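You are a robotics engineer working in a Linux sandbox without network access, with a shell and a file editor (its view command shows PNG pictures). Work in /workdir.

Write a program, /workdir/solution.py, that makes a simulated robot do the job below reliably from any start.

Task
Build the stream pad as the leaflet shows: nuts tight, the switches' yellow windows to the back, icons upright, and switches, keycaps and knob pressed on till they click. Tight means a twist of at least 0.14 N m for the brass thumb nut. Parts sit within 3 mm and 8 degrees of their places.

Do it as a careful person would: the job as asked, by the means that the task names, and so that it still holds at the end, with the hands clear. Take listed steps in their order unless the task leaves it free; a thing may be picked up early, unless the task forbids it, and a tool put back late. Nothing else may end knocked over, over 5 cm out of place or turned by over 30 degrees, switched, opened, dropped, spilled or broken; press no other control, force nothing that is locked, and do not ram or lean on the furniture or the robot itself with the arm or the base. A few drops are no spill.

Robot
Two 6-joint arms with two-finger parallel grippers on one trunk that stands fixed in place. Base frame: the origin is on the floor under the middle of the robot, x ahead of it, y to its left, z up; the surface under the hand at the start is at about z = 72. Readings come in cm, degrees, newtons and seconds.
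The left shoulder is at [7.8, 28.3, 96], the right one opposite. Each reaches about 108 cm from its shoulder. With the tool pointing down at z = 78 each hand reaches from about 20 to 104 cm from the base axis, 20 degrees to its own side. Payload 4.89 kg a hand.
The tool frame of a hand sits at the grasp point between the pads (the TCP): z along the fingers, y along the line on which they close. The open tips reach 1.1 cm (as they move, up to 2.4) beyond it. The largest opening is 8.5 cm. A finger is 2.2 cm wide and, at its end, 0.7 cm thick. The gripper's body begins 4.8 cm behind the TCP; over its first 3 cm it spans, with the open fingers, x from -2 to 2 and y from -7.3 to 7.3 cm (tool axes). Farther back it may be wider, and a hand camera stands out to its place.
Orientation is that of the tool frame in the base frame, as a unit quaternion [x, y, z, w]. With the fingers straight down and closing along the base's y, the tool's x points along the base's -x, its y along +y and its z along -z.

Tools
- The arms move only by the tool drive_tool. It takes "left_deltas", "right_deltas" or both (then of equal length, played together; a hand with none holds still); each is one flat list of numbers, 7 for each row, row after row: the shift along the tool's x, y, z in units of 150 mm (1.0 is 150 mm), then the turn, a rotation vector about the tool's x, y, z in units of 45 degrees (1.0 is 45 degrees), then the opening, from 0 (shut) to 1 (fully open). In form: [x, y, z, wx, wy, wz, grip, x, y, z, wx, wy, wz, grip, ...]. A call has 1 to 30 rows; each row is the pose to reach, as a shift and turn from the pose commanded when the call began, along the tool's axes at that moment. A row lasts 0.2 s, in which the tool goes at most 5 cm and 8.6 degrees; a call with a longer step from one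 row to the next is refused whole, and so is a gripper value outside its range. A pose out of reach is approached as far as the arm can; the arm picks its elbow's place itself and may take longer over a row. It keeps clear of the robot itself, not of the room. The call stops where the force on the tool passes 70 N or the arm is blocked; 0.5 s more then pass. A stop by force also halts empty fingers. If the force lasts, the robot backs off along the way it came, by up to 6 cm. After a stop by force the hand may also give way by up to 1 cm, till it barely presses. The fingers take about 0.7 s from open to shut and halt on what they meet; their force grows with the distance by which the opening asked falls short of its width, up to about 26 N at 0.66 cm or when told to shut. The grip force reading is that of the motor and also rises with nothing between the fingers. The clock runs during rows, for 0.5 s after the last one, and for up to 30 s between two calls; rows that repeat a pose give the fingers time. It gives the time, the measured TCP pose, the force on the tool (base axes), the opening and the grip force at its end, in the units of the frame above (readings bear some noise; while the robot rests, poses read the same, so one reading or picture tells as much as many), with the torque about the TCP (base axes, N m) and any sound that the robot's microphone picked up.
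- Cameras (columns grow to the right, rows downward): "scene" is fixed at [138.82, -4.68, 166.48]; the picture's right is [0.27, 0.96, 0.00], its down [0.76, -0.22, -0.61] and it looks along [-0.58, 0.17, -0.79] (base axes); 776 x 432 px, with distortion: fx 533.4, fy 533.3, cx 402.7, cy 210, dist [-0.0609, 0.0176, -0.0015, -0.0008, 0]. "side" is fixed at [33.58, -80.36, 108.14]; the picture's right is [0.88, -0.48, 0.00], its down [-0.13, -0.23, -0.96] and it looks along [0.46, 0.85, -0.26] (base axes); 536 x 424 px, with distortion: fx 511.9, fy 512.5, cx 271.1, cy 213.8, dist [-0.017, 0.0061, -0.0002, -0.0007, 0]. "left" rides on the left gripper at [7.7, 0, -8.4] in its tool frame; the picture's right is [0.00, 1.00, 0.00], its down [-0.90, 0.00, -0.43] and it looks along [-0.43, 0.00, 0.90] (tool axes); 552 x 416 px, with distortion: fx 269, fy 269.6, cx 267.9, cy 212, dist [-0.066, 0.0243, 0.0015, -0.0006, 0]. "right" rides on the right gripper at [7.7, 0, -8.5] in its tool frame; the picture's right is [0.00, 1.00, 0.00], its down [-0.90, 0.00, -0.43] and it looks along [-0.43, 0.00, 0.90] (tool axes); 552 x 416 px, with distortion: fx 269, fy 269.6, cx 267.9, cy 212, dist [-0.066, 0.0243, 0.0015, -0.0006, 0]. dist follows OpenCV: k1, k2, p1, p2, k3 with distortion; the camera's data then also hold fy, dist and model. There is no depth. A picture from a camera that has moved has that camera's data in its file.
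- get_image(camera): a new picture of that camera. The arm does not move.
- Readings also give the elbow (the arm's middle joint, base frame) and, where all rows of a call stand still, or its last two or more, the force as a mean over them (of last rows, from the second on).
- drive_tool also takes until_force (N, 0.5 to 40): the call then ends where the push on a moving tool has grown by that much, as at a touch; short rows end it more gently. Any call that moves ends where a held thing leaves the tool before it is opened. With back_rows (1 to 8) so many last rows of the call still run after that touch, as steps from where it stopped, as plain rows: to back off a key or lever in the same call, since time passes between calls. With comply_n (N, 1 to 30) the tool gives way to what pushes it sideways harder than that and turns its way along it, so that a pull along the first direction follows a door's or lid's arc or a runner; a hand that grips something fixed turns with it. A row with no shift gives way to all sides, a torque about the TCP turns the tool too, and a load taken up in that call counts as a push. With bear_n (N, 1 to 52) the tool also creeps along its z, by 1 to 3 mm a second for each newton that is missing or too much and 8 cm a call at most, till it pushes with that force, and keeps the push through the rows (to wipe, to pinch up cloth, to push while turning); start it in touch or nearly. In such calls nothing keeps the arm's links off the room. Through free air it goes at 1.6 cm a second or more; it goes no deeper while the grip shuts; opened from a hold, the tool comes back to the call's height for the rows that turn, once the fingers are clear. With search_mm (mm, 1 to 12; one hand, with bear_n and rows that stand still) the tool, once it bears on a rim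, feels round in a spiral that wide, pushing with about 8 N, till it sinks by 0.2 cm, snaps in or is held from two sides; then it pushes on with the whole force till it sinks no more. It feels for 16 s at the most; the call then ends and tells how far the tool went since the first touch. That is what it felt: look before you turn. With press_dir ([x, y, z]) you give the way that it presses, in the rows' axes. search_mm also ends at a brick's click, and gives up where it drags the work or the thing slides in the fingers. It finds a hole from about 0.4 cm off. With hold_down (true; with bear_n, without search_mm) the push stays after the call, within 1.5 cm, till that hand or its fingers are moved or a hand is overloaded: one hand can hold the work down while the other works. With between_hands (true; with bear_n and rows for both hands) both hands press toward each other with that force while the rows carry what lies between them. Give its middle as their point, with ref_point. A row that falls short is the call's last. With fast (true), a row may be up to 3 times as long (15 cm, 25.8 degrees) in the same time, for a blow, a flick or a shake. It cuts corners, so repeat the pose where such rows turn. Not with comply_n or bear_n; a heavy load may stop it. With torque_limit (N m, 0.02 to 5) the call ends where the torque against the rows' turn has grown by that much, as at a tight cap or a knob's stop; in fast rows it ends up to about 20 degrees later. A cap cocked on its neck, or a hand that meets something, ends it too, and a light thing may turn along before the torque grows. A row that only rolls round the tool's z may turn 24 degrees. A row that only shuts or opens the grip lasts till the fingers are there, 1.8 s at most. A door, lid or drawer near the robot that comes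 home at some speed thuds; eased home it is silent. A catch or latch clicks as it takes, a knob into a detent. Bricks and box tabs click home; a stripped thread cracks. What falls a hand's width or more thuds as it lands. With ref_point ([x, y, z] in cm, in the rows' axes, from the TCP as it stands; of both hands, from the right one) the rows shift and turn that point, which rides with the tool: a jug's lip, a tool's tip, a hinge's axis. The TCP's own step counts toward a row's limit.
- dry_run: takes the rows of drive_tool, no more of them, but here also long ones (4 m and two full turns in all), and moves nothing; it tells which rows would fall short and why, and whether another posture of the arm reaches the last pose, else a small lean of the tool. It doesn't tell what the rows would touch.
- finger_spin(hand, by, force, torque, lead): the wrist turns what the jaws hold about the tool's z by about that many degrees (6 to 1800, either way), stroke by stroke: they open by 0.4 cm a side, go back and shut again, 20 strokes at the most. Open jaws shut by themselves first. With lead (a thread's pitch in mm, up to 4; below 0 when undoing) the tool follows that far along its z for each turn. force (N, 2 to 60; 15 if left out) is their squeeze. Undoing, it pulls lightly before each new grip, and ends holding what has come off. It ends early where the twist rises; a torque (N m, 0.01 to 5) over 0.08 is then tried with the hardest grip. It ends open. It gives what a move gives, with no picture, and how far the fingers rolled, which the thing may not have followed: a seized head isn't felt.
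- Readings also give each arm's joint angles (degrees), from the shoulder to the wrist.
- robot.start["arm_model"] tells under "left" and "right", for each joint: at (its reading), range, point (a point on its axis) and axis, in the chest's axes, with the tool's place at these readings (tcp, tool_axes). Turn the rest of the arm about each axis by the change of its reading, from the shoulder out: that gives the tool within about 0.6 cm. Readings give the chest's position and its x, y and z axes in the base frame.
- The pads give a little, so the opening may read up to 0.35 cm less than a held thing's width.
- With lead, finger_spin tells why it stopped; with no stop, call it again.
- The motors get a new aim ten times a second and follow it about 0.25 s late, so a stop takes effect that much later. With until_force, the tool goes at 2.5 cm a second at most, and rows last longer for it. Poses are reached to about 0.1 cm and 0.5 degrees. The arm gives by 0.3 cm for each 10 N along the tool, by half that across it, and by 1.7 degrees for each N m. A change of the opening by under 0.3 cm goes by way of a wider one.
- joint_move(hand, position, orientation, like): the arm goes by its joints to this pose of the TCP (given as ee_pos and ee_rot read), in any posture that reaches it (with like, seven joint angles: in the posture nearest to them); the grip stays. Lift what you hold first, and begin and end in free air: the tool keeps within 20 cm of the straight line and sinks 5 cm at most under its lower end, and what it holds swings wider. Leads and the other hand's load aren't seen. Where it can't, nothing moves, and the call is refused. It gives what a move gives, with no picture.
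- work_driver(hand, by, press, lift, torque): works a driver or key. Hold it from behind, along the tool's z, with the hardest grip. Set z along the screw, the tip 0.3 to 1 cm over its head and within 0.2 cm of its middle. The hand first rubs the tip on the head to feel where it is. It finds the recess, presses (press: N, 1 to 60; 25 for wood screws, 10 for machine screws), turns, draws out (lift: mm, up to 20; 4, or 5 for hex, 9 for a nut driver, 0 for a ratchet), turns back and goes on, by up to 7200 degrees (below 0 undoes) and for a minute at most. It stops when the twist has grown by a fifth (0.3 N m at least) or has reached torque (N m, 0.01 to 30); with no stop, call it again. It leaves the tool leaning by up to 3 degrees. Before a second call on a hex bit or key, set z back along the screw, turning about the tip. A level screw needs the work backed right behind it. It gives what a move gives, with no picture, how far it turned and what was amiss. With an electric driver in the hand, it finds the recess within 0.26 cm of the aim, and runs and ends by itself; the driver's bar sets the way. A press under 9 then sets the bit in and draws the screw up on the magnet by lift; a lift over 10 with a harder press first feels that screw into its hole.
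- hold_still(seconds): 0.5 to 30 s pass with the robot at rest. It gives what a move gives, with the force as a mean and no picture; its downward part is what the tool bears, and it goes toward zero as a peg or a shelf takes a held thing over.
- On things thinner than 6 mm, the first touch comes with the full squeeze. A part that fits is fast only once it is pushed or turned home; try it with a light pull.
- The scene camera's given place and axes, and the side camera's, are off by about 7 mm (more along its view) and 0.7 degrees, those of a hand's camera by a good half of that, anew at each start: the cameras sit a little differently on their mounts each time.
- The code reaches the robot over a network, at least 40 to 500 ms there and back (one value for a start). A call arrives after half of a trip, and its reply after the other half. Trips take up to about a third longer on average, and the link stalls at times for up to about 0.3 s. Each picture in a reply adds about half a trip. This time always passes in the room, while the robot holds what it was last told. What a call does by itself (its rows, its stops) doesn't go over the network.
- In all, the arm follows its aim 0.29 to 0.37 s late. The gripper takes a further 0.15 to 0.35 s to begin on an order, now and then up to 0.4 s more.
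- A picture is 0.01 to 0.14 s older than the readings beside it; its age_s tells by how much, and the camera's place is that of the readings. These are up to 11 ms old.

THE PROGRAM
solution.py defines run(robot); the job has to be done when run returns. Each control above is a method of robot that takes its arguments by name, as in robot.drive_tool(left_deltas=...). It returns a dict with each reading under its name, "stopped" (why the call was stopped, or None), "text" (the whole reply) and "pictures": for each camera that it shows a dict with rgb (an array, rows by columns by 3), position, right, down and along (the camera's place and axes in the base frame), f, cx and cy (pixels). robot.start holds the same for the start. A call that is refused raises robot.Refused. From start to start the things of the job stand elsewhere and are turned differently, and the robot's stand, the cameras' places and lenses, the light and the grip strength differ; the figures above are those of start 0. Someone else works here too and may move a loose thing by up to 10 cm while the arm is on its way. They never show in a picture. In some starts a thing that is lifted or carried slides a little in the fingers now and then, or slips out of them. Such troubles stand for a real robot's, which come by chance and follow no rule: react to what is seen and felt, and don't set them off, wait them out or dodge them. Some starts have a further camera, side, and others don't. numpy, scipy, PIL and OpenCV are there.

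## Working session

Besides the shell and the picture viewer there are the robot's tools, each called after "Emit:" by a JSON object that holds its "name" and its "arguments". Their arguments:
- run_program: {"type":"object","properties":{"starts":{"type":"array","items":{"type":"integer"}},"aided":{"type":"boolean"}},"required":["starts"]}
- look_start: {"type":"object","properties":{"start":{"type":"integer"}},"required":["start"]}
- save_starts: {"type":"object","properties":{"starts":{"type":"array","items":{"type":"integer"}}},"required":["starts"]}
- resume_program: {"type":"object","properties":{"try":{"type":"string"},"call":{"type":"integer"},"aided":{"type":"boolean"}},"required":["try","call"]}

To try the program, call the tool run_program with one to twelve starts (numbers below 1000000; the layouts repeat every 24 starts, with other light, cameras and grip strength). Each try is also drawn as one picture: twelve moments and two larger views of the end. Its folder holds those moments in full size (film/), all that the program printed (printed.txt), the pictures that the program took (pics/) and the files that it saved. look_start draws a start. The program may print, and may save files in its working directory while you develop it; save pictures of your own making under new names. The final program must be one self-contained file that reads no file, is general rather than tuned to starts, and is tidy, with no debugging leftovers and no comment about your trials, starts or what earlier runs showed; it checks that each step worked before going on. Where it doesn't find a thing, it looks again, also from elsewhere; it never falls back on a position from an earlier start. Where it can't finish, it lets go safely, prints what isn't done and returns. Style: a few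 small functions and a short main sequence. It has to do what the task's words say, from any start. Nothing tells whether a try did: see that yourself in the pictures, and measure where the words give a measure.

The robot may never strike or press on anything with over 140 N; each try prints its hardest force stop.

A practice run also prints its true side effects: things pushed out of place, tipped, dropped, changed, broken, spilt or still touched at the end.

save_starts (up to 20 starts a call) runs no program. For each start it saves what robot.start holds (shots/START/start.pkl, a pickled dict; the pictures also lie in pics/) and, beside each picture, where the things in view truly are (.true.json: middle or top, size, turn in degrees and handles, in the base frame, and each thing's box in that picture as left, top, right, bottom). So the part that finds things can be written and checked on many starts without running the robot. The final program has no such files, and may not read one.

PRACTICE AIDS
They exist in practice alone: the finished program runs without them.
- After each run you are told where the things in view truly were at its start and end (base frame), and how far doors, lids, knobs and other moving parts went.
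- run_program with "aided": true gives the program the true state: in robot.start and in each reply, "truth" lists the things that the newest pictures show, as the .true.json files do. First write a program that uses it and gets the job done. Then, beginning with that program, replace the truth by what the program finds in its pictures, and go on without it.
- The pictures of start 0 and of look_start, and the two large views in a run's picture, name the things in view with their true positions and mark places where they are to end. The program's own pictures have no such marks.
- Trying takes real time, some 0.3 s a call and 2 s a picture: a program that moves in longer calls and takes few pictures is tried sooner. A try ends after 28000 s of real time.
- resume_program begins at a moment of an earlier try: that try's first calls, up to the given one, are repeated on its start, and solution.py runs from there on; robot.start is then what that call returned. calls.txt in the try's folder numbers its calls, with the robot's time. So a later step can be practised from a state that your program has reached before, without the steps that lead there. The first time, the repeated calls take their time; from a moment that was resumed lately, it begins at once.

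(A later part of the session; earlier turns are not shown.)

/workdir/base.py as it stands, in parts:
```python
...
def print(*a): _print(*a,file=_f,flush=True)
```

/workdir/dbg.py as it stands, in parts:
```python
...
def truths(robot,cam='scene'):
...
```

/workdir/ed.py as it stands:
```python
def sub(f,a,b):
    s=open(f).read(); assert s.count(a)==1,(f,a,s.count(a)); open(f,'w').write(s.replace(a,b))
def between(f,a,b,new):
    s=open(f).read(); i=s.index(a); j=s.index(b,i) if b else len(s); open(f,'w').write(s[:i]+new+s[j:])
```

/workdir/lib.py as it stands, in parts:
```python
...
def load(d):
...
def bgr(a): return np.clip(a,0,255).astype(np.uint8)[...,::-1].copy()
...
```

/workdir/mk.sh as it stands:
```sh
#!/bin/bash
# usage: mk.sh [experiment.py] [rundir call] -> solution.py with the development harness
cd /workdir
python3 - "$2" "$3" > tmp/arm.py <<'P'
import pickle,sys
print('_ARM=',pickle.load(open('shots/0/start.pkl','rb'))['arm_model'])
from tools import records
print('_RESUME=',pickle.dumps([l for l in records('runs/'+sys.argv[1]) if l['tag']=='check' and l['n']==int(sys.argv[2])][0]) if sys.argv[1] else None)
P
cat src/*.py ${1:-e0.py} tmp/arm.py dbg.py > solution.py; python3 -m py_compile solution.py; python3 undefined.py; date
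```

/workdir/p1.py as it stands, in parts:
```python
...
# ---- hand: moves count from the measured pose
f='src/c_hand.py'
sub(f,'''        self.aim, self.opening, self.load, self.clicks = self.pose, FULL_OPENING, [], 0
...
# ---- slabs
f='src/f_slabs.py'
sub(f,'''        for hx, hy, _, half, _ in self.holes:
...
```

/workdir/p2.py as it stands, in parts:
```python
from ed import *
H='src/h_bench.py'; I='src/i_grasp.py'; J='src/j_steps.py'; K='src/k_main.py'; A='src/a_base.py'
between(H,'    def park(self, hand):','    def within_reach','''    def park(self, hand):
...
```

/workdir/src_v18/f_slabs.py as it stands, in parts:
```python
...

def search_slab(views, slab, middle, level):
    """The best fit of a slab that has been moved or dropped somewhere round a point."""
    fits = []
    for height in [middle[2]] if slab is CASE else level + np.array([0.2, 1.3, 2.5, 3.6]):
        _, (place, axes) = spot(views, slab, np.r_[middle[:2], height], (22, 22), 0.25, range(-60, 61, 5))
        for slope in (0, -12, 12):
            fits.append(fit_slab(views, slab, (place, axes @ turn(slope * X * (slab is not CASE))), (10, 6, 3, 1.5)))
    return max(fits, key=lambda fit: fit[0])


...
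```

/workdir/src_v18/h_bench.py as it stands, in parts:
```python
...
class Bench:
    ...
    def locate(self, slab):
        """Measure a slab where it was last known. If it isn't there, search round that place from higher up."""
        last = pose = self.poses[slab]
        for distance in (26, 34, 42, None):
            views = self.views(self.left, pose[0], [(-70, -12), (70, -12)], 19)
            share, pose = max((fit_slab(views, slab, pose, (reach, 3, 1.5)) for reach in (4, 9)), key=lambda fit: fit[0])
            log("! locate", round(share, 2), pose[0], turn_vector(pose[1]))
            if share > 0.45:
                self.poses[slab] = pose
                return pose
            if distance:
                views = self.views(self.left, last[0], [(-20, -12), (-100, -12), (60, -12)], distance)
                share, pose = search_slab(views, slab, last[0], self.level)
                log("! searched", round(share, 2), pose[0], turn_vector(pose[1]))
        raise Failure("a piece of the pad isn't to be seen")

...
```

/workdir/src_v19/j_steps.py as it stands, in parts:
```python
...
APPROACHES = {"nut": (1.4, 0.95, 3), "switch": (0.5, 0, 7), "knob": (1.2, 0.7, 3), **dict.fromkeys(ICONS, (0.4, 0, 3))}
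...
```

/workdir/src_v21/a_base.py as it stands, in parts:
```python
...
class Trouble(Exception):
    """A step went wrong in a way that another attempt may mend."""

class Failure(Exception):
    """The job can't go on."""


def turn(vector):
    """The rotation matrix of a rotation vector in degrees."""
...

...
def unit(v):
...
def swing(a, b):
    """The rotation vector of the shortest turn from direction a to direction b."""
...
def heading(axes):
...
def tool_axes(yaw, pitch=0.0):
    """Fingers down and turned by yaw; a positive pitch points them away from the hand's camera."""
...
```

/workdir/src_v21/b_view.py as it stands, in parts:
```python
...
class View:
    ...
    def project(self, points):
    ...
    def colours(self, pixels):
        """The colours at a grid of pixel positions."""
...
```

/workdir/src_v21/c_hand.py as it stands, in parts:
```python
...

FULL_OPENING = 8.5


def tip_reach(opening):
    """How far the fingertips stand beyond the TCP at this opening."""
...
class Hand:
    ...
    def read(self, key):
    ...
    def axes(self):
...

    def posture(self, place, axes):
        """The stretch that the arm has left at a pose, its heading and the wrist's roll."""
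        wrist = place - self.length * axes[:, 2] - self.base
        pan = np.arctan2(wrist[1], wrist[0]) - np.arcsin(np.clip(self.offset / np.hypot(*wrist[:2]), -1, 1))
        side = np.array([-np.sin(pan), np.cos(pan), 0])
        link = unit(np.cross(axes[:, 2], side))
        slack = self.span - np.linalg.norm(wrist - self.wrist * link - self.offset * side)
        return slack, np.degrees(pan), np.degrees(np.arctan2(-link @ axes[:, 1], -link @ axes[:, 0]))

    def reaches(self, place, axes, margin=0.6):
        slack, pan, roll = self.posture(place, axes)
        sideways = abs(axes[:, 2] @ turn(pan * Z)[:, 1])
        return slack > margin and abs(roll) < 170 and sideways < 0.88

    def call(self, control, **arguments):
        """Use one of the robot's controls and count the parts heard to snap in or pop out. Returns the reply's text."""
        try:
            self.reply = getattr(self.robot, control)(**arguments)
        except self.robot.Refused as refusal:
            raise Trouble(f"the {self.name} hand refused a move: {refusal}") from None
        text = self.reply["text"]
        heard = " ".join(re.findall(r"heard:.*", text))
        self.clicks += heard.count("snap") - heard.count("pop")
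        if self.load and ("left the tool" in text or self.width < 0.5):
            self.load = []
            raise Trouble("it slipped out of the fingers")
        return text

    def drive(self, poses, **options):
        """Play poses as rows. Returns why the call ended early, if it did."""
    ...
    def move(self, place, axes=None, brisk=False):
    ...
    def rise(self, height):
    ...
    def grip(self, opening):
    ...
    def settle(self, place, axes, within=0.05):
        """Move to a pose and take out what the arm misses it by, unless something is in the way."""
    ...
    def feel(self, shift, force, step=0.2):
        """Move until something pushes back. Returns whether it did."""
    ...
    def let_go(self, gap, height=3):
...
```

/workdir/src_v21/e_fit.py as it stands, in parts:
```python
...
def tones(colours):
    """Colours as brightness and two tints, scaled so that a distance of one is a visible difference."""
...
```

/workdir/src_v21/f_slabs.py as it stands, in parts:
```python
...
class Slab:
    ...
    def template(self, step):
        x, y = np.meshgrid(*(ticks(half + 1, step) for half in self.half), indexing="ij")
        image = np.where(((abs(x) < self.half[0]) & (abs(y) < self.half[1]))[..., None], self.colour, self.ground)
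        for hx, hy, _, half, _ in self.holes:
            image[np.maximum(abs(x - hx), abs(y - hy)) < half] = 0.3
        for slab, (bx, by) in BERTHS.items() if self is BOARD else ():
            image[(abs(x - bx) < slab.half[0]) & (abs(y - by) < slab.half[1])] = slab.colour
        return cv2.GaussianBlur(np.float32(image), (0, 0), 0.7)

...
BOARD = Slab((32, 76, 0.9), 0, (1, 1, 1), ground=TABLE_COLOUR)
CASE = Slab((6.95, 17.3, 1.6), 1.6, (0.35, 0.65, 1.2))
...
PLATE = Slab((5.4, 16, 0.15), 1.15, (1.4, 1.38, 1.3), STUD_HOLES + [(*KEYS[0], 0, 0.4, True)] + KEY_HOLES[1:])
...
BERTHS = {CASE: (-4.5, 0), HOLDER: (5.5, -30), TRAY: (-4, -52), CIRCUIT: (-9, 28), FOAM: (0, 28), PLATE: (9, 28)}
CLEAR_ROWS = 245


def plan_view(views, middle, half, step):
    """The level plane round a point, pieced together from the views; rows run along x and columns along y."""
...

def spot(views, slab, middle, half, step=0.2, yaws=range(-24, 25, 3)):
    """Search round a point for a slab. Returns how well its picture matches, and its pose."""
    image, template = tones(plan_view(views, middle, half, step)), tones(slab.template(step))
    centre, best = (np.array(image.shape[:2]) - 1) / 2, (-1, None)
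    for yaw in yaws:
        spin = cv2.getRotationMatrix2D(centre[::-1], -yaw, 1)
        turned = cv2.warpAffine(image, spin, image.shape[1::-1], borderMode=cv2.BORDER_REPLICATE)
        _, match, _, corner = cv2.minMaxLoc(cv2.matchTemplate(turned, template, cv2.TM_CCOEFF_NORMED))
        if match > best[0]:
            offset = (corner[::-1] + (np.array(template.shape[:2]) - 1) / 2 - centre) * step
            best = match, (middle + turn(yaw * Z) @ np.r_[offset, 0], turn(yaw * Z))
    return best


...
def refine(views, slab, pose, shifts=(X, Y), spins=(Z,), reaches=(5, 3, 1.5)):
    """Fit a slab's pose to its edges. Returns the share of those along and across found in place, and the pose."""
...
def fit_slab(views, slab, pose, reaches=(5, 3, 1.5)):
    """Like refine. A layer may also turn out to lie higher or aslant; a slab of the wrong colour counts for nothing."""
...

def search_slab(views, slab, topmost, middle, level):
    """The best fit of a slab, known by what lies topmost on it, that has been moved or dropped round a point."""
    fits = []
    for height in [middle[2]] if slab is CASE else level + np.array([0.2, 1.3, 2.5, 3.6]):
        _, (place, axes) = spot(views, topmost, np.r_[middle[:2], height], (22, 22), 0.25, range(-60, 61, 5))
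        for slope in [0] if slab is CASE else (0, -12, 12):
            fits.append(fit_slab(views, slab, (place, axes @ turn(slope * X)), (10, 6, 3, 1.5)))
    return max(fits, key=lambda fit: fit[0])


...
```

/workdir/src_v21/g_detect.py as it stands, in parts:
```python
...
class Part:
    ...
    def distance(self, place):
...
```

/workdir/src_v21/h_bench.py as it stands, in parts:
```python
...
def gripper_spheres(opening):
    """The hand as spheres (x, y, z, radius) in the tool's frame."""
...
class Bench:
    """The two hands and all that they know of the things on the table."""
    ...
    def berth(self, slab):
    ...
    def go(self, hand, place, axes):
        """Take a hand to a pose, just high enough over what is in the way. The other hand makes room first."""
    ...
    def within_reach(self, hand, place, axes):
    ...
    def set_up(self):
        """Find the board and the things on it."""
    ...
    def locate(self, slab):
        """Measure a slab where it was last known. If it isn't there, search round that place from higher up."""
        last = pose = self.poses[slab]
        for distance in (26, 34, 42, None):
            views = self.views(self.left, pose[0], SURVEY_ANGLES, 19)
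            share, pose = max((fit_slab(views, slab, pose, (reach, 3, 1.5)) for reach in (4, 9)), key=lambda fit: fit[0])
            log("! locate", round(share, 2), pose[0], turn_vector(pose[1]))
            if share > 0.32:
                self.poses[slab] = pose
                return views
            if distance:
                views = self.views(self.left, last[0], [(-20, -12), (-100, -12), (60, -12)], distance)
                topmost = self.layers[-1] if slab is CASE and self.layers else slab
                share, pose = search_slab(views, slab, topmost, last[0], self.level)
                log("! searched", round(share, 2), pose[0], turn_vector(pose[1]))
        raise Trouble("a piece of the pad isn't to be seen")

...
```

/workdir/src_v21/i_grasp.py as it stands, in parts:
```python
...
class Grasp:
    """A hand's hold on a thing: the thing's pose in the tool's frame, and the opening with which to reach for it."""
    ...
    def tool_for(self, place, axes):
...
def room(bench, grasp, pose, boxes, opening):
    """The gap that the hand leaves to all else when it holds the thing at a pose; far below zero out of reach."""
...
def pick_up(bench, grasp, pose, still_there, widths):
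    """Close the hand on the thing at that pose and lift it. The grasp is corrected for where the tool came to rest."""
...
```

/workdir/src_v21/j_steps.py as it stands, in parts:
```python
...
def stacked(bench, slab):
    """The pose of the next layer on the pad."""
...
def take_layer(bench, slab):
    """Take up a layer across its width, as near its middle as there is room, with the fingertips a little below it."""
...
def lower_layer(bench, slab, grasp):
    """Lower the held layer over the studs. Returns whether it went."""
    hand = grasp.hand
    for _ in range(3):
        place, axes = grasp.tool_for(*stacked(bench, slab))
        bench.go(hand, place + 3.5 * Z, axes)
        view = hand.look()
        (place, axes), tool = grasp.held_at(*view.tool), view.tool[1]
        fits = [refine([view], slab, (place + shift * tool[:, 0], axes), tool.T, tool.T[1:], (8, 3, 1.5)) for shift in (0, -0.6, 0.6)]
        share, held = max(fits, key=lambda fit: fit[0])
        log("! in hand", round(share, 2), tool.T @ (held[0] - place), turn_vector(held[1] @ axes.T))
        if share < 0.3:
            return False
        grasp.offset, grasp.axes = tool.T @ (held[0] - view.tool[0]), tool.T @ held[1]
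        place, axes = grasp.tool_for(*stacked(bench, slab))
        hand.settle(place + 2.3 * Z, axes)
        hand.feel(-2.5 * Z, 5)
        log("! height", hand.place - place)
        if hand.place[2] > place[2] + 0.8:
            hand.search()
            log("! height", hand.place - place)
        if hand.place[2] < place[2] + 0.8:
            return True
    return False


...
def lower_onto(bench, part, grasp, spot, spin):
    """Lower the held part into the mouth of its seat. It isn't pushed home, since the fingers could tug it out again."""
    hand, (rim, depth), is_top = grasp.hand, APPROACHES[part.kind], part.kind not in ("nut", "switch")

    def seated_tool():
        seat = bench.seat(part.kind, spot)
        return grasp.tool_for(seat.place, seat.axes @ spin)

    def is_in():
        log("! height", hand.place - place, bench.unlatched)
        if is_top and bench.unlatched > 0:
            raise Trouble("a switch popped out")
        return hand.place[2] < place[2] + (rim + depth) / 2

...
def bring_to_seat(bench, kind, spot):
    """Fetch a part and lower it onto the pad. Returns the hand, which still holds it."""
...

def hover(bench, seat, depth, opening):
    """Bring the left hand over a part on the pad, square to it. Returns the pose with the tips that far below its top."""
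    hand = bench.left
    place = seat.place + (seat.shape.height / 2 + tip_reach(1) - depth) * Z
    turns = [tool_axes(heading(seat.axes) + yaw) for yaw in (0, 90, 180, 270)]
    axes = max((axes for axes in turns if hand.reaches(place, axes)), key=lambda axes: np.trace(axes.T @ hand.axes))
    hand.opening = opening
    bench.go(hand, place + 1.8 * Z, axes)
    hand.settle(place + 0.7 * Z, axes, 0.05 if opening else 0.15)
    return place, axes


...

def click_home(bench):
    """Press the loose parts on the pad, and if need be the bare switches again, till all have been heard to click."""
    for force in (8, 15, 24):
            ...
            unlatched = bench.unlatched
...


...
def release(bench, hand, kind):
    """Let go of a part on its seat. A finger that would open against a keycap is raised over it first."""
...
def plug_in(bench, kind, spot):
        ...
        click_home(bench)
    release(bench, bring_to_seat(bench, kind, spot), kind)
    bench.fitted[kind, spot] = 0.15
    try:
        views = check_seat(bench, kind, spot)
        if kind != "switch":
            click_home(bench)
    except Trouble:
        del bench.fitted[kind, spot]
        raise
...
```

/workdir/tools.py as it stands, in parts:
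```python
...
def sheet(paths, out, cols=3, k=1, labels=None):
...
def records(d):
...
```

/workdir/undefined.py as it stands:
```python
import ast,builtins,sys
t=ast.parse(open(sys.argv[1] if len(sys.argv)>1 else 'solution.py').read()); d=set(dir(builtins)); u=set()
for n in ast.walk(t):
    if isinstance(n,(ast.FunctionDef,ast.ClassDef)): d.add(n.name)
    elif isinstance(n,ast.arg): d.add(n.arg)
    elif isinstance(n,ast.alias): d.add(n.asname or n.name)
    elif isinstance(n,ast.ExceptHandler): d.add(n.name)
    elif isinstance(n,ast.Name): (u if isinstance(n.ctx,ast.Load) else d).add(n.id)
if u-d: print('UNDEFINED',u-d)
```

```bash
cd /workdir && cat > p3.py <<'EOF'
from ed import *
H='src/h_bench.py'; I='src/i_grasp.py'; J='src/j_steps.py'; K='src/k_main.py'; A='src/a_base.py'; C='src/c_hand.py'; F='src/f_slabs.py'
sub(A,'''class Failure(Exception):''','''class Slip(Trouble):
    """The held thing left the fingers."""


class Failure(Exception):''')
sub(C,'FULL_OPENING = 8.5\n','FULL_OPENING = 8.5\nLOWEST_FOREARM = 85\n')
between(C,'    def posture(','    def call(','''    def posture(self, place, axes):
        """Where the forearm ends at a pose, seen from the shoulder, the arm's heading and the wrist's roll."""
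        wrist = place - self.length * axes[:, 2] - self.base
        pan = np.arctan2(wrist[1], wrist[0]) - np.arcsin(np.clip(self.offset / np.hypot(*wrist[:2]), -1, 1))
        side = np.array([-np.sin(pan), np.cos(pan), 0])
        link = unit(np.cross(axes[:, 2], side))
        roll = np.arctan2(-link @ axes[:, 1], -link @ axes[:, 0])
        return wrist - self.wrist * link - self.offset * side, np.degrees(pan), np.degrees(roll)

    def reaches(self, place, axes):
        """Whether the arm can take up a pose, with its forearm well above the things on the table."""
        forearm, pan, roll = self.posture(place, axes)
        sideways = abs(axes[:, 2] @ turn(pan * Z)[:, 1])
        high_enough = self.base[2] + forearm[2] > LOWEST_FOREARM
        return high_enough and np.linalg.norm(forearm) < self.span - 0.6 and abs(roll) < 170 and sideways < 0.88

''')
sub(C,'raise Trouble("it slipped out of the fingers")','raise Slip("it slipped out of the fingers")')
sub(F,'''        for slab, (bx, by) in BERTHS.items() if self is BOARD else ():
''','''        for slab, (bx, by) in COVERS.get(self, {}).items():
''')
sub(F,'''CLEAR_ROWS = 245
''','''COVERS = {BOARD: BERTHS, CASE: {PLATE: (0, 0)}}
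CLEAR_ROWS = 245
''')
sub(F,'''    """Search round a point for a slab. Returns how well its picture matches, and its pose."""
    image, template = tones(plan_view(views, middle, half, step)), tones(slab.template(step))
''','''    """Search round a point for a slab; the case is told by its blue rim alone. Returns the match and the pose."""
    image, template = tones(plan_view(views, middle, half, step)), tones(slab.template(step))
    if slab is CASE:
        image, template = (np.clip(picture[..., 2] - picture[..., 1], 2, 7) for picture in (image, template))
''')
sub(F,'''def search_slab(views, slab, topmost, middle, level):
    """The best fit of a slab, known by what lies topmost on it, that has been moved or dropped round a point."""''','''def search_slab(views, slab, middle, level):
    """The best fit of a slab that has been moved or dropped round a point."""''')
sub(F,'spot(views, topmost, np.r_','spot(views, slab, np.r_')
sub(H,'''                topmost = self.layers[-1] if slab is CASE and self.layers else slab
                share, pose = search_slab(views, slab, topmost, last[0], self.level)''','''                share, pose = search_slab(views, slab, last[0], self.level)''')
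EOF
python3 p3.py; cat > t52.py <<'EOF'
from lib import *
def log(*a): pass
L=load('runs/027_start52'); c=[l for l in L if l['tag']=='check'][-1]; pose=c['poses']['CASE']
for ns in ((439,441,443),(445,447,449),(457,459,461),(469,471,473)):
    V=[l['v'] for l in L if 'v' in l and l['n'] in ns]
    m,p=spot(V,CASE,pose[0],(22,22),.25,range(-60,61,5)); s,q=search_slab(V,CASE,pose[0],72.84); print('%.2f'%m,p[0],heading(p[1]),'%.2f'%s,q[0],'%.1f'%heading(q[1]))
for d in ('13','22','49','24'):
    L=load('runs/027_start'+d); C=[(i,l) for i,l in enumerate(L) if l['tag']=='check']; out=[]
    for k in (0,1,2,5,12,18):
        i,c=C[k]; pose=C[k+1][1]['poses']['CASE']
        P=[l['v'] for l in L[i:C[k+1][0]] if 'v' in l]
        V=[v for v in P if np.linalg.norm(v.project(pose[0])-v.centre)<25 and np.linalg.norm(v.pose[0]-pose[0])>18][:3]
        s,q=search_slab(V,CASE,pose[0]+[5,-4,0],72.84); out.append('%.2f/%.2f'%(s,np.linalg.norm((q[0]-pose[0])[:2])))
    print(d,*out)
EOF
OMP_NUM_THREADS=1 python3 t52.py
```

```text
0.65 [70.52  6.02 74.46] 0.0 0.00 [70.74  6.18 74.46] 3.2
0.66 [70.52  6.02 74.46] 0.0 0.00 [70.96  6.14 74.46] -0.3
0.67 [70.52  6.02 74.46] 0.0 0.00 [70.74  6.16 74.46] 2.5
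0.67 [70.52  6.02 74.46] 0.0 0.00 [70.9   6.15 74.46] -0.1
13 0.00/7.03 0.56/0.14 0.75/0.06 0.63/0.06 0.64/0.07 0.62/0.05
22 0.07/4.35 0.66/0.10 0.64/0.28 0.46/0.13 0.00/0.30 0.00/0.31
49 0.03/5.50 0.66/0.14 0.64/0.12 0.42/0.15 0.39/0.13 0.44/0.06
24 0.00/7.00 0.59/0.05 0.71/0.06 0.56/0.06 0.57/0.04 0.55/0.03
```

```bash
cd /workdir && cat > p4.py <<'EOF'
from ed import *
F='src/f_slabs.py'
sub(F,'''        for slab, (bx, by) in COVERS.get(self, {}).items():
''','''        for slab, (bx, by) in BERTHS.items() if self is BOARD else ():
''')
sub(F,'COVERS = {BOARD: BERTHS, CASE: {PLATE: (0, 0)}}\n','')
sub(F,'''    image, template = tones(plan_view(views, middle, half, step)), tones(slab.template(step))
    if slab is CASE:
        image, template = (np.clip(picture[..., 2] - picture[..., 1], 2, 7) for picture in (image, template))
''','''    image, template = map(blueness if slab is CASE else tones, (plan_view(views, middle, half, step), slab.template(step)))
    if slab is CASE:
        template -= 0.6 * cv2.erode(template, np.ones((round(1.7 / step),) * 2))
''')
sub(F,'''def spot(views''','''def blueness(colours):
    return np.float32(np.clip((colours[..., 2] - colours[..., 0]) / (colours.mean(-1) + 0.01), 0, 1.2))


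def spot(views''')
sub(F,'''    if slab is CASE:
        strips = 3 * strips / (strips.mean(2, keepdims=True) + 0.01)
    change = np.linalg.norm(strips[:, 6:] - strips[:, :-6], axis=2) / 3
''','''    if slab is CASE:
        change = 0.7 * (blueness(strips[:, 6:]) - blueness(strips[:, :-6]))
    else:
        change = np.linalg.norm(strips[:, 6:] - strips[:, :-6], axis=2) / 3
''')
EOF
python3 p4.py; OMP_NUM_THREADS=1 python3 t52.py
```

```text
0.47 [70.52  6.02 74.46] 0.0 0.47 [70.43  6.12 74.46] -0.3
0.46 [70.52  6.02 74.46] 0.0 0.51 [70.44  6.13 74.46] -0.2
0.46 [70.52  6.02 74.46] 0.0 0.51 [70.42  6.12 74.46] -0.2
0.45 [70.52  6.02 74.46] 0.0 0.60 [70.43  6.11 74.46] -0.4
13 0.55/0.09 0.52/0.11 0.63/0.04 0.00/25.78 0.54/0.05 0.54/0.05
22 0.52/0.06 0.54/0.09 0.00/25.39 0.00/25.20 0.53/0.08 0.00/27.19
49 0.60/0.08 0.58/0.07 0.54/0.05 0.45/0.08 0.44/0.05 0.47/0.12
24 0.00/24.23 0.00/24.33 0.00/26.45 0.00/23.02 0.47/0.04 0.00/26.15
```

```bash
cd /workdir && cat > p4.py <<'EOF'
from ed import *
F='src/f_slabs.py'
sub(F,'''    if slab is CASE:
        template -= 0.6 * cv2.erode(template, np.ones((round(1.7 / step),) * 2))
''','''    measure = cv2.TM_CCOEFF if slab is CASE else cv2.TM_CCOEFF_NORMED
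    if slab is CASE:
        template -= 0.6 * cv2.erode(template, np.ones((round(1.7 / step),) * 2))
''')
sub(F,'cv2.matchTemplate(turned, template, cv2.TM_CCOEFF_NORMED)','cv2.matchTemplate(turned, template, measure)')
EOF
python3 p4.py; OMP_NUM_THREADS=1 python3 t52.py; cat > t54.py <<'EOF'
from lib import *
def log(*a): pass
# share of the case fit in all surveys, and the basin of the fit
rng=np.random.default_rng(0)
for d in sorted(glob.glob('runs/027_start*')):
    L=load(d); S=[];E=[];W=[]
    for i,l in enumerate(L):
        if l['tag']=='sits' and rng.random()<.35:
            V=[x['v'] for x in L[:i] if 'v' in x][-3:]; p,R=l['seat']
            c=[x for x in L[i:] if x['tag']=='check']
            if not c: continue
            pose=c[0]['poses']['CASE']
            s,q=fit_slab(V,CASE,pose,(4,3,1.5)); S.append(s); E.append(np.linalg.norm(q[0]-pose[0]))
            off=(pose[0]+np.r_[rng.uniform(-.8,.8,2),0],pose[1])
            s,q=max((fit_slab(V,CASE,off,(r,3,1.5)) for r in (4,9)),key=lambda f:f[0])
            if np.linalg.norm(q[0]-pose[0])>.2: W.append('%.2f/%.2f'%(s,np.linalg.norm(q[0]-pose[0])))
    if S: print(d[-2:],len(S),'share %.2f..%.2f err %.2f'%(min(S),max(S),max(E)),W)
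EOF
OMP_NUM_THREADS=1 python3 t54.py
```

```text
131.51 [70.52  6.02 74.46] 0.0 0.47 [70.43  6.12 74.46] -0.3
130.51 [70.52  6.02 74.46] 0.0 0.51 [70.44  6.13 74.46] -0.2
126.25 [70.52  6.02 74.46] 0.0 0.51 [70.42  6.12 74.46] -0.2
118.86 [70.52  6.02 74.46] 0.0 0.60 [70.43  6.11 74.46] -0.4
13 0.55/0.09 0.52/0.11 0.63/0.04 0.55/0.05 0.54/0.05 0.54/0.05
22 0.52/0.06 0.54/0.09 0.53/0.34 0.49/0.10 0.53/0.08 0.41/0.06
49 0.60/0.08 0.58/0.07 0.54/0.05 0.45/0.08 0.44/0.05 0.47/0.12
24 0.42/0.04 0.51/0.08 0.56/0.02 0.44/0.05 0.47/0.04 0.43/0.05
13 7 share 0.51..0.54 err 0.08 []
14 6 share 0.45..0.49 err 0.06 []
16 7 share 0.42..0.54 err 0.08 []
19 17 share 0.40..0.56 err 0.07 ['0.00/0.66', '0.00/0.65']
22 3 share 0.42..0.52 err 0.10 []
24 9 share 0.44..0.46 err 0.06 ['0.00/0.64', '0.00/1.31']
49 9 share 0.43..0.49 err 0.11 ['0.00/0.53']
50 6 share 0.36..0.46 err 0.09 []
52 1 share 0.48..0.48 err 0.00 []
53 3 share 0.44..0.46 err 0.06 []
```

```bash
cd /workdir && cat > p5.py <<'EOF'
from ed import *
H='src/h_bench.py'; J='src/j_steps.py'
sub(H,'if share > 0.32:','if share > (0.25 if slab is CASE else 0.32):')
sub(J,'''    """Lower the held layer over the studs. Returns whether it went."""
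    hand = grasp.hand
''','''    """Bring the held layer in over the case's end and lower it over the studs. Returns whether it went."""
    hand, (place, axes) = grasp.hand, grasp.tool_for(*stacked(bench, slab))
    bench.go(hand, place + bench.poses[CASE][1] @ (0, 17, 3.5), axes)
''')
sub(J,'''    hand, (rim, depth), is_top = grasp.hand, APPROACHES[part.kind], part.kind not in ("nut", "switch")
''','''    hand, (rim, depth), is_top = grasp.hand, APPROACHES[part.kind], part.kind not in ("nut", "switch")
    width = hand.width
''')
sub(J,'''        if is_top and bench.unlatched > 0:
            raise Trouble("a switch popped out")
        return''','''        if hand.width < width - 0.3:
            hand.load = []
            raise Slip("it slipped out of the fingers")
        if is_top and bench.unlatched > 0:
            raise Trouble("a switch popped out")
        return''')
sub(J,'''    release(bench, bring_to_seat(bench, kind, spot), kind)
''','''    try:
        release(bench, bring_to_seat(bench, kind, spot), kind)
    except Slip:
        if bench.seat(kind, spot).distance(bench.busy.place) > 1:
            raise
        log("! slipped over the seat")
        bench.busy.let_go(0.6)
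''')
between(J,'def hover','def click_home','''def hover(bench, point, turns, opening):
    """Bring the left hand's fingertips just over a point, with the handiest of these axes. Returns the pose at it."""
    hand = bench.left
    poses = [(point - tip_reach(1) * axes[:, 2], axes) for axes in turns]
    place, axes = max(poses, key=lambda pose: 9 * hand.reaches(*pose) + np.trace(pose[1].T @ hand.axes))
    hand.opening = opening
    bench.go(hand, place + 1.8 * Z, axes)
    hand.settle(place + 0.7 * Z, axes, 0.1)
    return place, axes


def press(bench, kind, spot, force):
    """Press on a part with the shut fingertips."""
    hand, seat = bench.left, bench.seat(kind, spot)
    turns = [tool_axes(heading(seat.axes) + yaw) for yaw in (0, 90, 180, 270)]
    place, _ = hover(bench, seat.place + seat.shape.height / 2 * Z, turns, 0)
    hand.feel(-(1.1 + 0.035 * force + bench.fitted[kind, spot]) * Z, force, 0.15)
    log("! pressed", kind, spot, force, hand.place - place, "unlatched", bench.unlatched)
    hand.move(place + 1.8 * Z)


def straighten(bench, seat):
    """Square a loose keycap by bringing the fingers up to its front and back. They lean so as to clear the row behind."""
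    turns = [turn(-9 * seat.axes[:, 1]) @ tool_axes(heading(seat.axes) + yaw) for yaw in (90, 270)]
    hand, pose = bench.left, hover(bench, seat.place + (seat.shape.height / 2 - 0.36) * Z, turns, 2.5)
    hand.settle(*pose, 0.04)
    hand.grip(1.66)
    log("! straightened", hand.place - pose[0], hand.width, hand.read("contact_force"), "unlatched", bench.unlatched)
    hand.let_go(0.6)


''')
EOF
python3 p5.py; cat > e28.py <<'EOF'
def lay_flat(bench,grasp,pose):
    hand=grasp.hand; place,axes=grasp.tool_for(*pose)
    bench.go(hand,place+2.5*Z,axes); hand.feel(-3*Z,3); hand.load=[]; hand.grip(7); hand.rise(4)
    bench.poses[PLATE]=pose; bench.locate(PLATE)
def attempt(bench,pitch,bear,opening,press=3,close=None):
    hand=bench.left; place,axes=bench.poses[PLATE]
    tool=axes@tool_axes(90,pitch)
    low=(gripper_spheres(5.4)[:100,:3]@tool.T); corner=low[low[:,2]<low[:,2].min()+.01].mean(0)
    goal=np.r_[place[:2],bench.level]-corner
    if not bench.within_reach(hand,goal,tool): log('! out of reach',pitch); return
    hand.opening=opening; bench.go(hand,goal+2*Z,tool); hand.settle(goal+.7*Z,tool)
    hand.feel(-1.5*Z,press,.1); z0=hand.place[2]-goal[2]
    if bear:
        hand.drive([(hand.place,hand.axes)]*4,bear_n=bear); hand.opening=0; hand.drive([(hand.place,hand.axes)]*8,bear_n=bear)
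    else: hand.grip(0)
    w=hand.width; F=hand.read('contact_force')
    if w>3:
        hand.rise(2); w2=hand.width; t=[x['centre'] for x in truths(hand.robot) if 'switch pl' in x['name']]; hand.rise(-1.8)
    else: w2=t=None
    log('! TRY pitch',pitch,'bear',bear,'open',opening,'press',press,'touch %.2f'%z0,'w',w,w2,t,F)
    hand.grip(7 if w>3 else 1); hand.rise(4); bench.locate(PLATE)
def run(robot):
    bench=Bench(robot); bench.set_up(); bench.locate(PLATE)
    lay_flat(bench,take_layer(bench,PLATE),(np.array([84.5,11,bench.level+.15]),np.eye(3)))
    for a in ((0,0,6),(0,12,6),(0,30,6),(30,0,6),(45,0,6),(-45,0,6),(55,0,6),(-55,0,6),(45,10,6),(-55,10,6),(-45,0,6,1),(0,0,6,1)):
        try: attempt(bench,*a)
        except Trouble as t: log('! T',a,t); bench.left.let_go(1,4)
EOF
python3 - <<'EOF'
from ed import *
s=open('/workdir/dbg.py').read()
print('_persist0' in s)
EOF
./mk.sh e28.py
```

```text
True
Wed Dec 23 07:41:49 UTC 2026
```

Emit:
{"name": "run_program", "arguments": {"starts": [54], "aided": true}}

```text
start 54: the program ran to its end; ended at 100 s after 68 calls; force stops 0; side effects: none; picture: runs/028_start54/film.png
truly, at the start (base frame, cm): pad circuit board middle [71.7, 29.5, 74.8], turned -90.0 degrees; plate foam middle [80.7, 29.5, 74.1], turned -90.0 degrees; switch plate middle [89.7, 29.5, 74.0], turned -90.0 degrees; brass thumb nut middle [91.4, 0.7, 73.6], turned 130.0 degrees; brass thumb nut middle [60.5, 11.0, 72.7], turned -72.0 degrees; hot swap switch middle [71.4, -29.3, 73.7], turned -49.0 degrees; hot swap switch middle [81.1, -10.5, 73.7], turned -34.0 degrees; hot swap switch middle [94.3, -29.7, 73.7], turned -42.0 degrees; hot swap switch middle [74.7, -16.8, 73.7], turned 76.0 degrees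; hot swap switch middle [73.0, -23.0, 73.7], turned 31.0 degrees; hot swap switch middle [93.5, -6.2, 73.7], turned -6.0 degrees; hot swap switch middle [95.3, -1.2, 73.7], turned 119.0 degrees; red icon keycap middle [69.1, -24.4, 73.4], turned 98.0 degrees; orange icon keycap middle [78.5, -22.4, 73.4], turned -16.0 degrees; yellow icon keycap middle [62.0, -4.1, 72.5], turned -83.0 degrees; green icon keycap middle [92.7, -23.5, 73.4], turned 168.0 degrees
truly, at the end (base frame, cm): pad circuit board middle [71.7, 29.5, 74.8], turned -90.0 degrees; plate foam middle [80.7, 29.5, 74.1], turned -90.0 degrees; switch plate middle [83.7, 10.8, 73.0], turned -90.0 degrees; brass thumb nut middle [91.4, 0.7, 73.6], turned 130.0 degrees; brass thumb nut middle [60.5, 11.0, 72.7], turned -72.0 degrees; hot swap switch middle [71.4, -29.3, 73.7], turned -49.0 degrees; hot swap switch middle [81.1, -10.5, 73.7], turned -34.0 degrees; hot swap switch middle [94.3, -29.7, 73.7], turned -42.0 degrees; hot swap switch middle [74.7, -16.8, 73.7], turned 76.0 degrees; hot swap switch middle [73.0, -23.0, 73.7], turned 31.0 degrees; hot swap switch middle [93.5, -6.2, 73.7], turned -6.0 degrees; hot swap switch middle [95.3, -1.2, 73.7], turned 119.0 degrees; red icon keycap middle [69.1, -24.4, 73.4], turned 98.0 degrees; orange icon keycap middle [78.5, -22.4, 73.4], turned -16.0 degrees; yellow icon keycap middle [62.0, -4.1, 72.5], turned -83.0 degrees; green icon keycap middle [92.7, -23.5, 73.4], turned 168.0 degrees
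<run_path>.Slip: it slipped out of the fingers
```

```bash
cd /workdir; grep -a '! TRY\|! T \|out of reach\|Error\|leant\|! locate' runs/028_start54/log.txt | cut -c1-170
```

```text
! locate 0.89 [89.7  29.54 74.02] [0.   0.   0.17]
```

```bash
cd /workdir && python3 - <<'EOF'
from ed import *
sub('e28.py','''    bench.go(hand,place+2.5*Z,axes); hand.feel(-3*Z,3); hand.load=[]; hand.grip(7); hand.rise(4)
''','''    try: bench.go(hand,place+2.5*Z,axes); hand.feel(-3*Z,3)
    except Slip: log('! T slip')
    hand.load=[]; hand.grip(7); hand.rise(4)
''')
EOF
./mk.sh e28.py
```

```text
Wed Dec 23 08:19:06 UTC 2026
```

Emit:
{"name": "run_program", "arguments": {"starts": [54], "aided": true}}

```text
start 54: the program ran to its end; ended at 302 s after 214 calls; force stops 0; side effects: none; picture: runs/029_start54/film.png
truly, at the start (base frame, cm): pad circuit board middle [71.7, 29.5, 74.8], turned -90.0 degrees; plate foam middle [80.7, 29.5, 74.1], turned -90.0 degrees; switch plate middle [89.7, 29.5, 74.0], turned -90.0 degrees; brass thumb nut middle [91.4, 0.7, 73.6], turned 130.0 degrees; brass thumb nut middle [60.5, 11.0, 72.7], turned -72.0 degrees; hot swap switch middle [71.4, -29.3, 73.7], turned -49.0 degrees; hot swap switch middle [81.1, -10.5, 73.7], turned -34.0 degrees; hot swap switch middle [94.3, -29.7, 73.7], turned -42.0 degrees; hot swap switch middle [74.7, -16.8, 73.7], turned 76.0 degrees; hot swap switch middle [73.0, -23.0, 73.7], turned 31.0 degrees; hot swap switch middle [93.5, -6.2, 73.7], turned -6.0 degrees; hot swap switch middle [95.3, -1.2, 73.7], turned 119.0 degrees; red icon keycap middle [69.1, -24.4, 73.4], turned 98.0 degrees; orange icon keycap middle [78.5, -22.4, 73.4], turned -16.0 degrees; yellow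 icon keycap middle [62.0, -4.1, 72.5], turned -83.0 degrees; green icon keycap middle [92.7, -23.5, 73.4], turned 168.0 degrees
truly, at the end (base frame, cm): pad circuit board middle [71.7, 29.5, 74.8], turned -90.0 degrees; plate foam middle [80.7, 29.5, 74.1], turned -90.0 degrees; switch plate middle [84.7, 10.6, 73.0], turned -89.0 degrees; brass thumb nut middle [91.4, 0.7, 73.6], turned 130.0 degrees; brass thumb nut middle [60.5, 11.0, 72.7], turned -72.0 degrees; hot swap switch middle [71.4, -29.3, 73.7], turned -49.0 degrees; hot swap switch middle [81.1, -10.5, 73.7], turned -34.0 degrees; hot swap switch middle [94.3, -29.7, 73.7], turned -42.0 degrees; hot swap switch middle [74.7, -16.8, 73.7], turned 76.0 degrees; hot swap switch middle [73.0, -23.0, 73.7], turned 31.0 degrees; hot swap switch middle [93.5, -6.2, 73.7], turned -6.0 degrees; hot swap switch middle [95.3, -1.2, 73.7], turned 119.0 degrees; red icon keycap middle [69.1, -24.4, 73.4], turned 98.0 degrees; orange icon keycap middle [78.5, -22.4, 73.4], turned -16.0 degrees; yellow icon keycap middle [62.0, -4.1, 72.5], turned -83.0 degrees; green icon keycap middle [92.7, -23.5, 73.4], turned 168.0 degrees
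```

```bash
cd /workdir; grep -a '! TRY\|! T \|out of reach\|Error\|leant\|! locate' runs/029_start54/log.txt | cut -c1-170
```

```text
! locate 0.92 [89.73 29.52 74.01] [0.   0.   0.02]
! locate 0.89 [84.55 11.03 73.01] [0.   0.   0.15]
! TRY pitch 0 bear 0 open 6 press 3 touch -0.08 w 0.0 None None [-4.1  0.8 11.6]
! locate 0.88 [84.56 11.02 73.01] [0.   0.   0.18]
! TRY pitch 0 bear 12 open 6 press 3 touch -0.11 w 0.02 None None [-1.4  0.1 11.7]
! locate 0.89 [84.58 11.01 73.01] [0.   0.   0.17]
! TRY pitch 0 bear 30 open 6 press 3 touch -0.09 w 1.18 None None [0.  0.4 7.2]
! locate 0.86 [84.71 11.02 73.01] [0.   0.   0.38]
! TRY pitch 30 bear 0 open 6 press 3 touch -0.10 w 5.35 5.35 [[84.7, 11.1, 74.8]] [-2.5 -1.   2.6]
! locate 0.87 [84.72 11.12 73.01] [0.   0.   0.42]
! out of reach 45
! TRY pitch -45 bear 0 open 6 press 3 touch -0.10 w 5.38 5.38 [[84.7, 11.1, 74.9]] [-0.7 -0.5  3. ]
! locate 0.89 [84.68 11.11 73.01] [0.   0.   0.32]
! out of reach 55
! TRY pitch -55 bear 0 open 6 press 3 touch -0.10 w 5.4 5.4 [[84.7, 11.0, 74.8]] [-1.7  0.2  3.8]
! locate 0.91 [84.63 11.05 73.01] [0.   0.   0.29]
! out of reach 45
! TRY pitch -55 bear 10 open 6 press 3 touch -0.07 w 5.39 5.39 [[84.5, 10.6, 74.5]] [-2.1  6.  12. ]
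! locate 0.86 [84.59 10.66 73.01] [0.   0.   0.57]
! TRY pitch -45 bear 0 open 6 press 1 touch -0.09 w 5.42 5.42 [[84.6, 10.6, 74.9]] [-0.2  0.   2.2]
! locate 0.85 [84.6  10.67 73.01] [0.   0.   0.42]
! TRY pitch 0 bear 0 open 6 press 1 touch -0.11 w 0.01 None None [-6.   0.3 12.1]
! locate 0.86 [84.68 10.67 73.01] [0.  0.  0.7]
```

```bash
cd /workdir && cat > p6.py <<'EOF'
from ed import *
J='src/j_steps.py'
between(J,'def take_layer','def lower_layer','''def layer_grasps(bench, slab, pose, sag):
    """Yields the grasps across a layer that reach a little below its lower edge, each with its worth.

    Where that edge lies on the board, the tool leans: only the corners of the fingertips can catch it there.
    """
    below, boxes = slab.thickness + sag + 0.3, bench.boxes(slab)
    pitches = (-40, 30) if pose[0][2] - below < bench.level + 0.1 else (0,)
    for pitch, aside, opening in itertools.product(pitches, (0, 2, -2, 4, -4, 5.5, -5.5), (7, 6.1)):
        tool = tool_axes(90, pitch)
        corner = np.array([-1.1 * np.sign(tool[2, 0].round(3)), 0, tip_reach(5.4)])
        grasp = Grasp(bench.left, corner + tool.T @ (0, aside, below), tool.T, opening)
        gap = room(bench, grasp, (pose[0] + 0.45 * Z, pose[1]), boxes, opening)
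        if bench.within_reach(bench.left, *grasp.tool_for(*bench.berth(slab))):
            yield 5 * min(gap, 0.3) + 0.2 * opening - 0.15 * abs(aside), grasp


def take_layer(bench, slab):
    place, axes = pose = bench.poses[slab]
    squared = place, turn(swing(axes[:, 0], axes[:, 0] * (1, 1, 0))) @ axes
    _, grasp = max(layer_grasps(bench, slab, squared, abs(axes[2, 0]) * slab.half[0]), key=lambda option: option[0])
    log("! take layer", grasp.offset, grasp.opening, grasp.axes[2])
    pick_up(bench, grasp, squared, lambda view: refine([view], slab, pose, reaches=(2,))[0] > 0.15, (3.5, 5.8))
    del bench.poses[slab]
    grasp.hand.load = [(*grasp.offset + grasp.axes @ (x, y, 0), 0.4) for x in (-2.5, 0, 2.5) for y in range(-8, 9, 2)]
    return grasp


''')
EOF
python3 p6.py; for s in 53; do grep -a -B6 'has been moved' runs/027_start$s/log.txt | grep -a '^! found\|pic\|moved' | cut -c1-100; done; for s in 50 19; do grep -a -B12 'grip missed' runs/027_start$s/log.txt | grep -a '^! found\|^! bring\|until_force\|w 0.0\|missed' | head -10 | cut -c1-150; done
```

```text
430 pic right
! TROUBLE it has been moved [88.3  -5.72 77.5 ] 
651 pic left
! TROUBLE it has been moved [82.67 -4.36 77.73] 
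694 pic left
! TROUBLE it has been moved [82.52 -4.33 77.73] 
790 pic left
! TROUBLE it has been moved [82.65 -3.88 77.2 ] 
834 pic left
! TROUBLE it has been moved [82.66 -4.03 77.44] 
! found red [76.16 -9.82 73.34] tilt 0 yaw 97 score 3.3
624 ! r t1145 {'until_force': 4} [76.22 -9.63 76.28] F [ 0.3 -0.1  0.7] w 2.27 STOP
626 ! r t1148  [76.21 -9.65 76.38] F [-0.9  0.  -0.6] w 0.0 
! TROUBLE the grip missed [76.06 -9.86 79.43] 
! found red [76.13 -9.78 73.34] tilt 0 yaw 96 score 3.5
672 ! r t1211 {'until_force': 4} [76.23 -9.73 76.12] F [ 0.8 -1.4  0.8] w 2.27 STOP
674 ! r t1213  [76.26 -9.7  76.26] F [ 0.9  0.8 -0.4] w 0.01 
! TROUBLE the grip missed [76.15 -9.81 79.31] 
! found blue [58.84  5.35 72.44] tilt 0 yaw -140 score 3.6
982 ! l t1623 {'until_force': 4} [58.95  5.31 75.28] F [ 0.1 -0.2  1.2] w 3.14 
! found blue [85.8   2.43 73.31] tilt 0 yaw 90 score 3.1
1525 ! l t2679 {'until_force': 4} [85.91  2.41 76.21] F [ 0.9  0.5 -0.6] w 3.07 
1527 ! l t2682  [85.82  2.52 76.21] F [-1.   0.6  3.2] w 0.0 
! TROUBLE the grip missed [85.73  2.38 79.  ] 
```

```bash
cd /workdir && grep -a -B14 'has been moved' runs/027_start53/log.txt | grep -a '^! found\|^! bring\|^! exam' | cut -c1-120; grep -a '^62[0-6] \|^152[2-7] ' runs/027_start{50,19}/log.txt | grep -a 'start50.*:62\|start19.*:152' | cut -c14-120; grep -a '^98[0-5] ' runs/027_start50/log.txt | cut -c1-100; python3 - <<'EOF'
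import sys; sys.argv=['']
from lib import *
ims=[];lab=[]
for d,ns in (('53',(430,651,790)),('50',(623,981)),('19',(1524,))):
  for l in records('runs/027_start'+d):
    if 'pic' in l and l['n'] in ns: ims.append(bgr(l['pic']['rgb'])); lab.append(d+':'+str(l['n']))
sheet(ims,'tmp/a.png',3,1,lab)
EOF
```

```text
! found switch [88.33 -4.19 73.47] tilt 140 yaw -93 score 0.9
! bring in right [0.   0.   2.72] 2.56 tool y z [-1.    0.05  0.    0.02  0.53 -0.85] end -58.0 room 0.30
! found switch [82.58 -5.71 73.7 ] tilt 98 yaw 180 score 1.6
! bring in left [0.   0.   2.59] 2.57 tool y z [ 1.   -0.    0.   -0.   -0.53 -0.85] end -58.0 room 0.42
! found switch [82.56 -5.72 73.68] tilt 98 yaw -179 score 1.6
! bring in left [0.   0.   2.59] 2.59 tool y z [ 1.    0.02 -0.    0.01 -0.53 -0.85] end -58.0 room 0.41
! examined switch [ 89.62 -26.93  73.57] 0.6 -> None
! found switch [82.59 -5.74 73.73] tilt 99 yaw -3 score 1.3
! bring in left [-0.35  0.    2.59] 2.62 tool y z [-1.    0.06  0.   -0.05 -0.83 -0.56] end 34.0 room 0.36
! found switch [82.58 -5.73 73.65] tilt 99 yaw 179 score 1.6
! bring in left [-0.35  0.    2.59] 2.57 tool y z [ 1.   -0.02 -0.   -0.01 -0.53 -0.85] end -58.0 room 0.19
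t50/log.txt:620 pic right
t50/log.txt:621 ! r t1142  [76.28 -9.84 78.83] F [1.1 0.6 0.3] w 2.27 
t50/log.txt:622   r t1143  [76.18 -9.73 77.71] F [ 0.2 -0.7 -0.1] w 2.27 
t50/log.txt:623 pic right
t50/log.txt:624 ! r t1145 {'until_force': 4} [76.22 -9.63 76.28] F [ 0.3 -0.1  0.7] w 2.27 STOP
t50/log.txt:625   r t1146  [76.2  -9.64 76.37] F [ 0.9 -0.2 -0.3] w 2.27 
t50/log.txt:626 ! r t1148  [76.21 -9.65 76.38] F [-0.9  0.  -0.6] w 0.0 
t19/log.txt:1522 ! l t2675  [85.79  2.5  79.  ] F [ 0.4  0.5 -0.3] w 3.07 
t19/log.txt:1523   l t2676  [85.78  2.49 77.78] F [0.6 0.  0.9] w 3.07 
t19/log.txt:1524 pic left
t19/log.txt:1525 ! l t2679 {'until_force': 4} [85.91  2.41 76.21] F [ 0.9  0.5 -0.6] w 3.07 
t19/log.txt:1526   l t2680  [85.81  2.53 76.09] F [0.  0.6 0.4] w 3.07 
t19/log.txt:1527 ! l t2682  [85.82  2.52 76.21] F [-1.   0.6  3.2] w 0.0 
980   l t1621  [58.88  5.43 77.01] F [ 0.  -1.1  0.4] w 3.14 
981 pic left
982 ! l t1623 {'until_force': 4} [58.95  5.31 75.28] F [ 0.1 -0.2  1.2] w 3.14 
983   l t1624  [58.97  5.4  75.17] F [-0.8  0.  -0.8] w 3.14 
984 ! l t1626  [58.96  5.39 75.31] F [-1.   0.5  4.3] w 0.03 
985 ! l t1627  [58.96  5.39 75.36] F [0.3 0.7 1.2] w 1.01 
```

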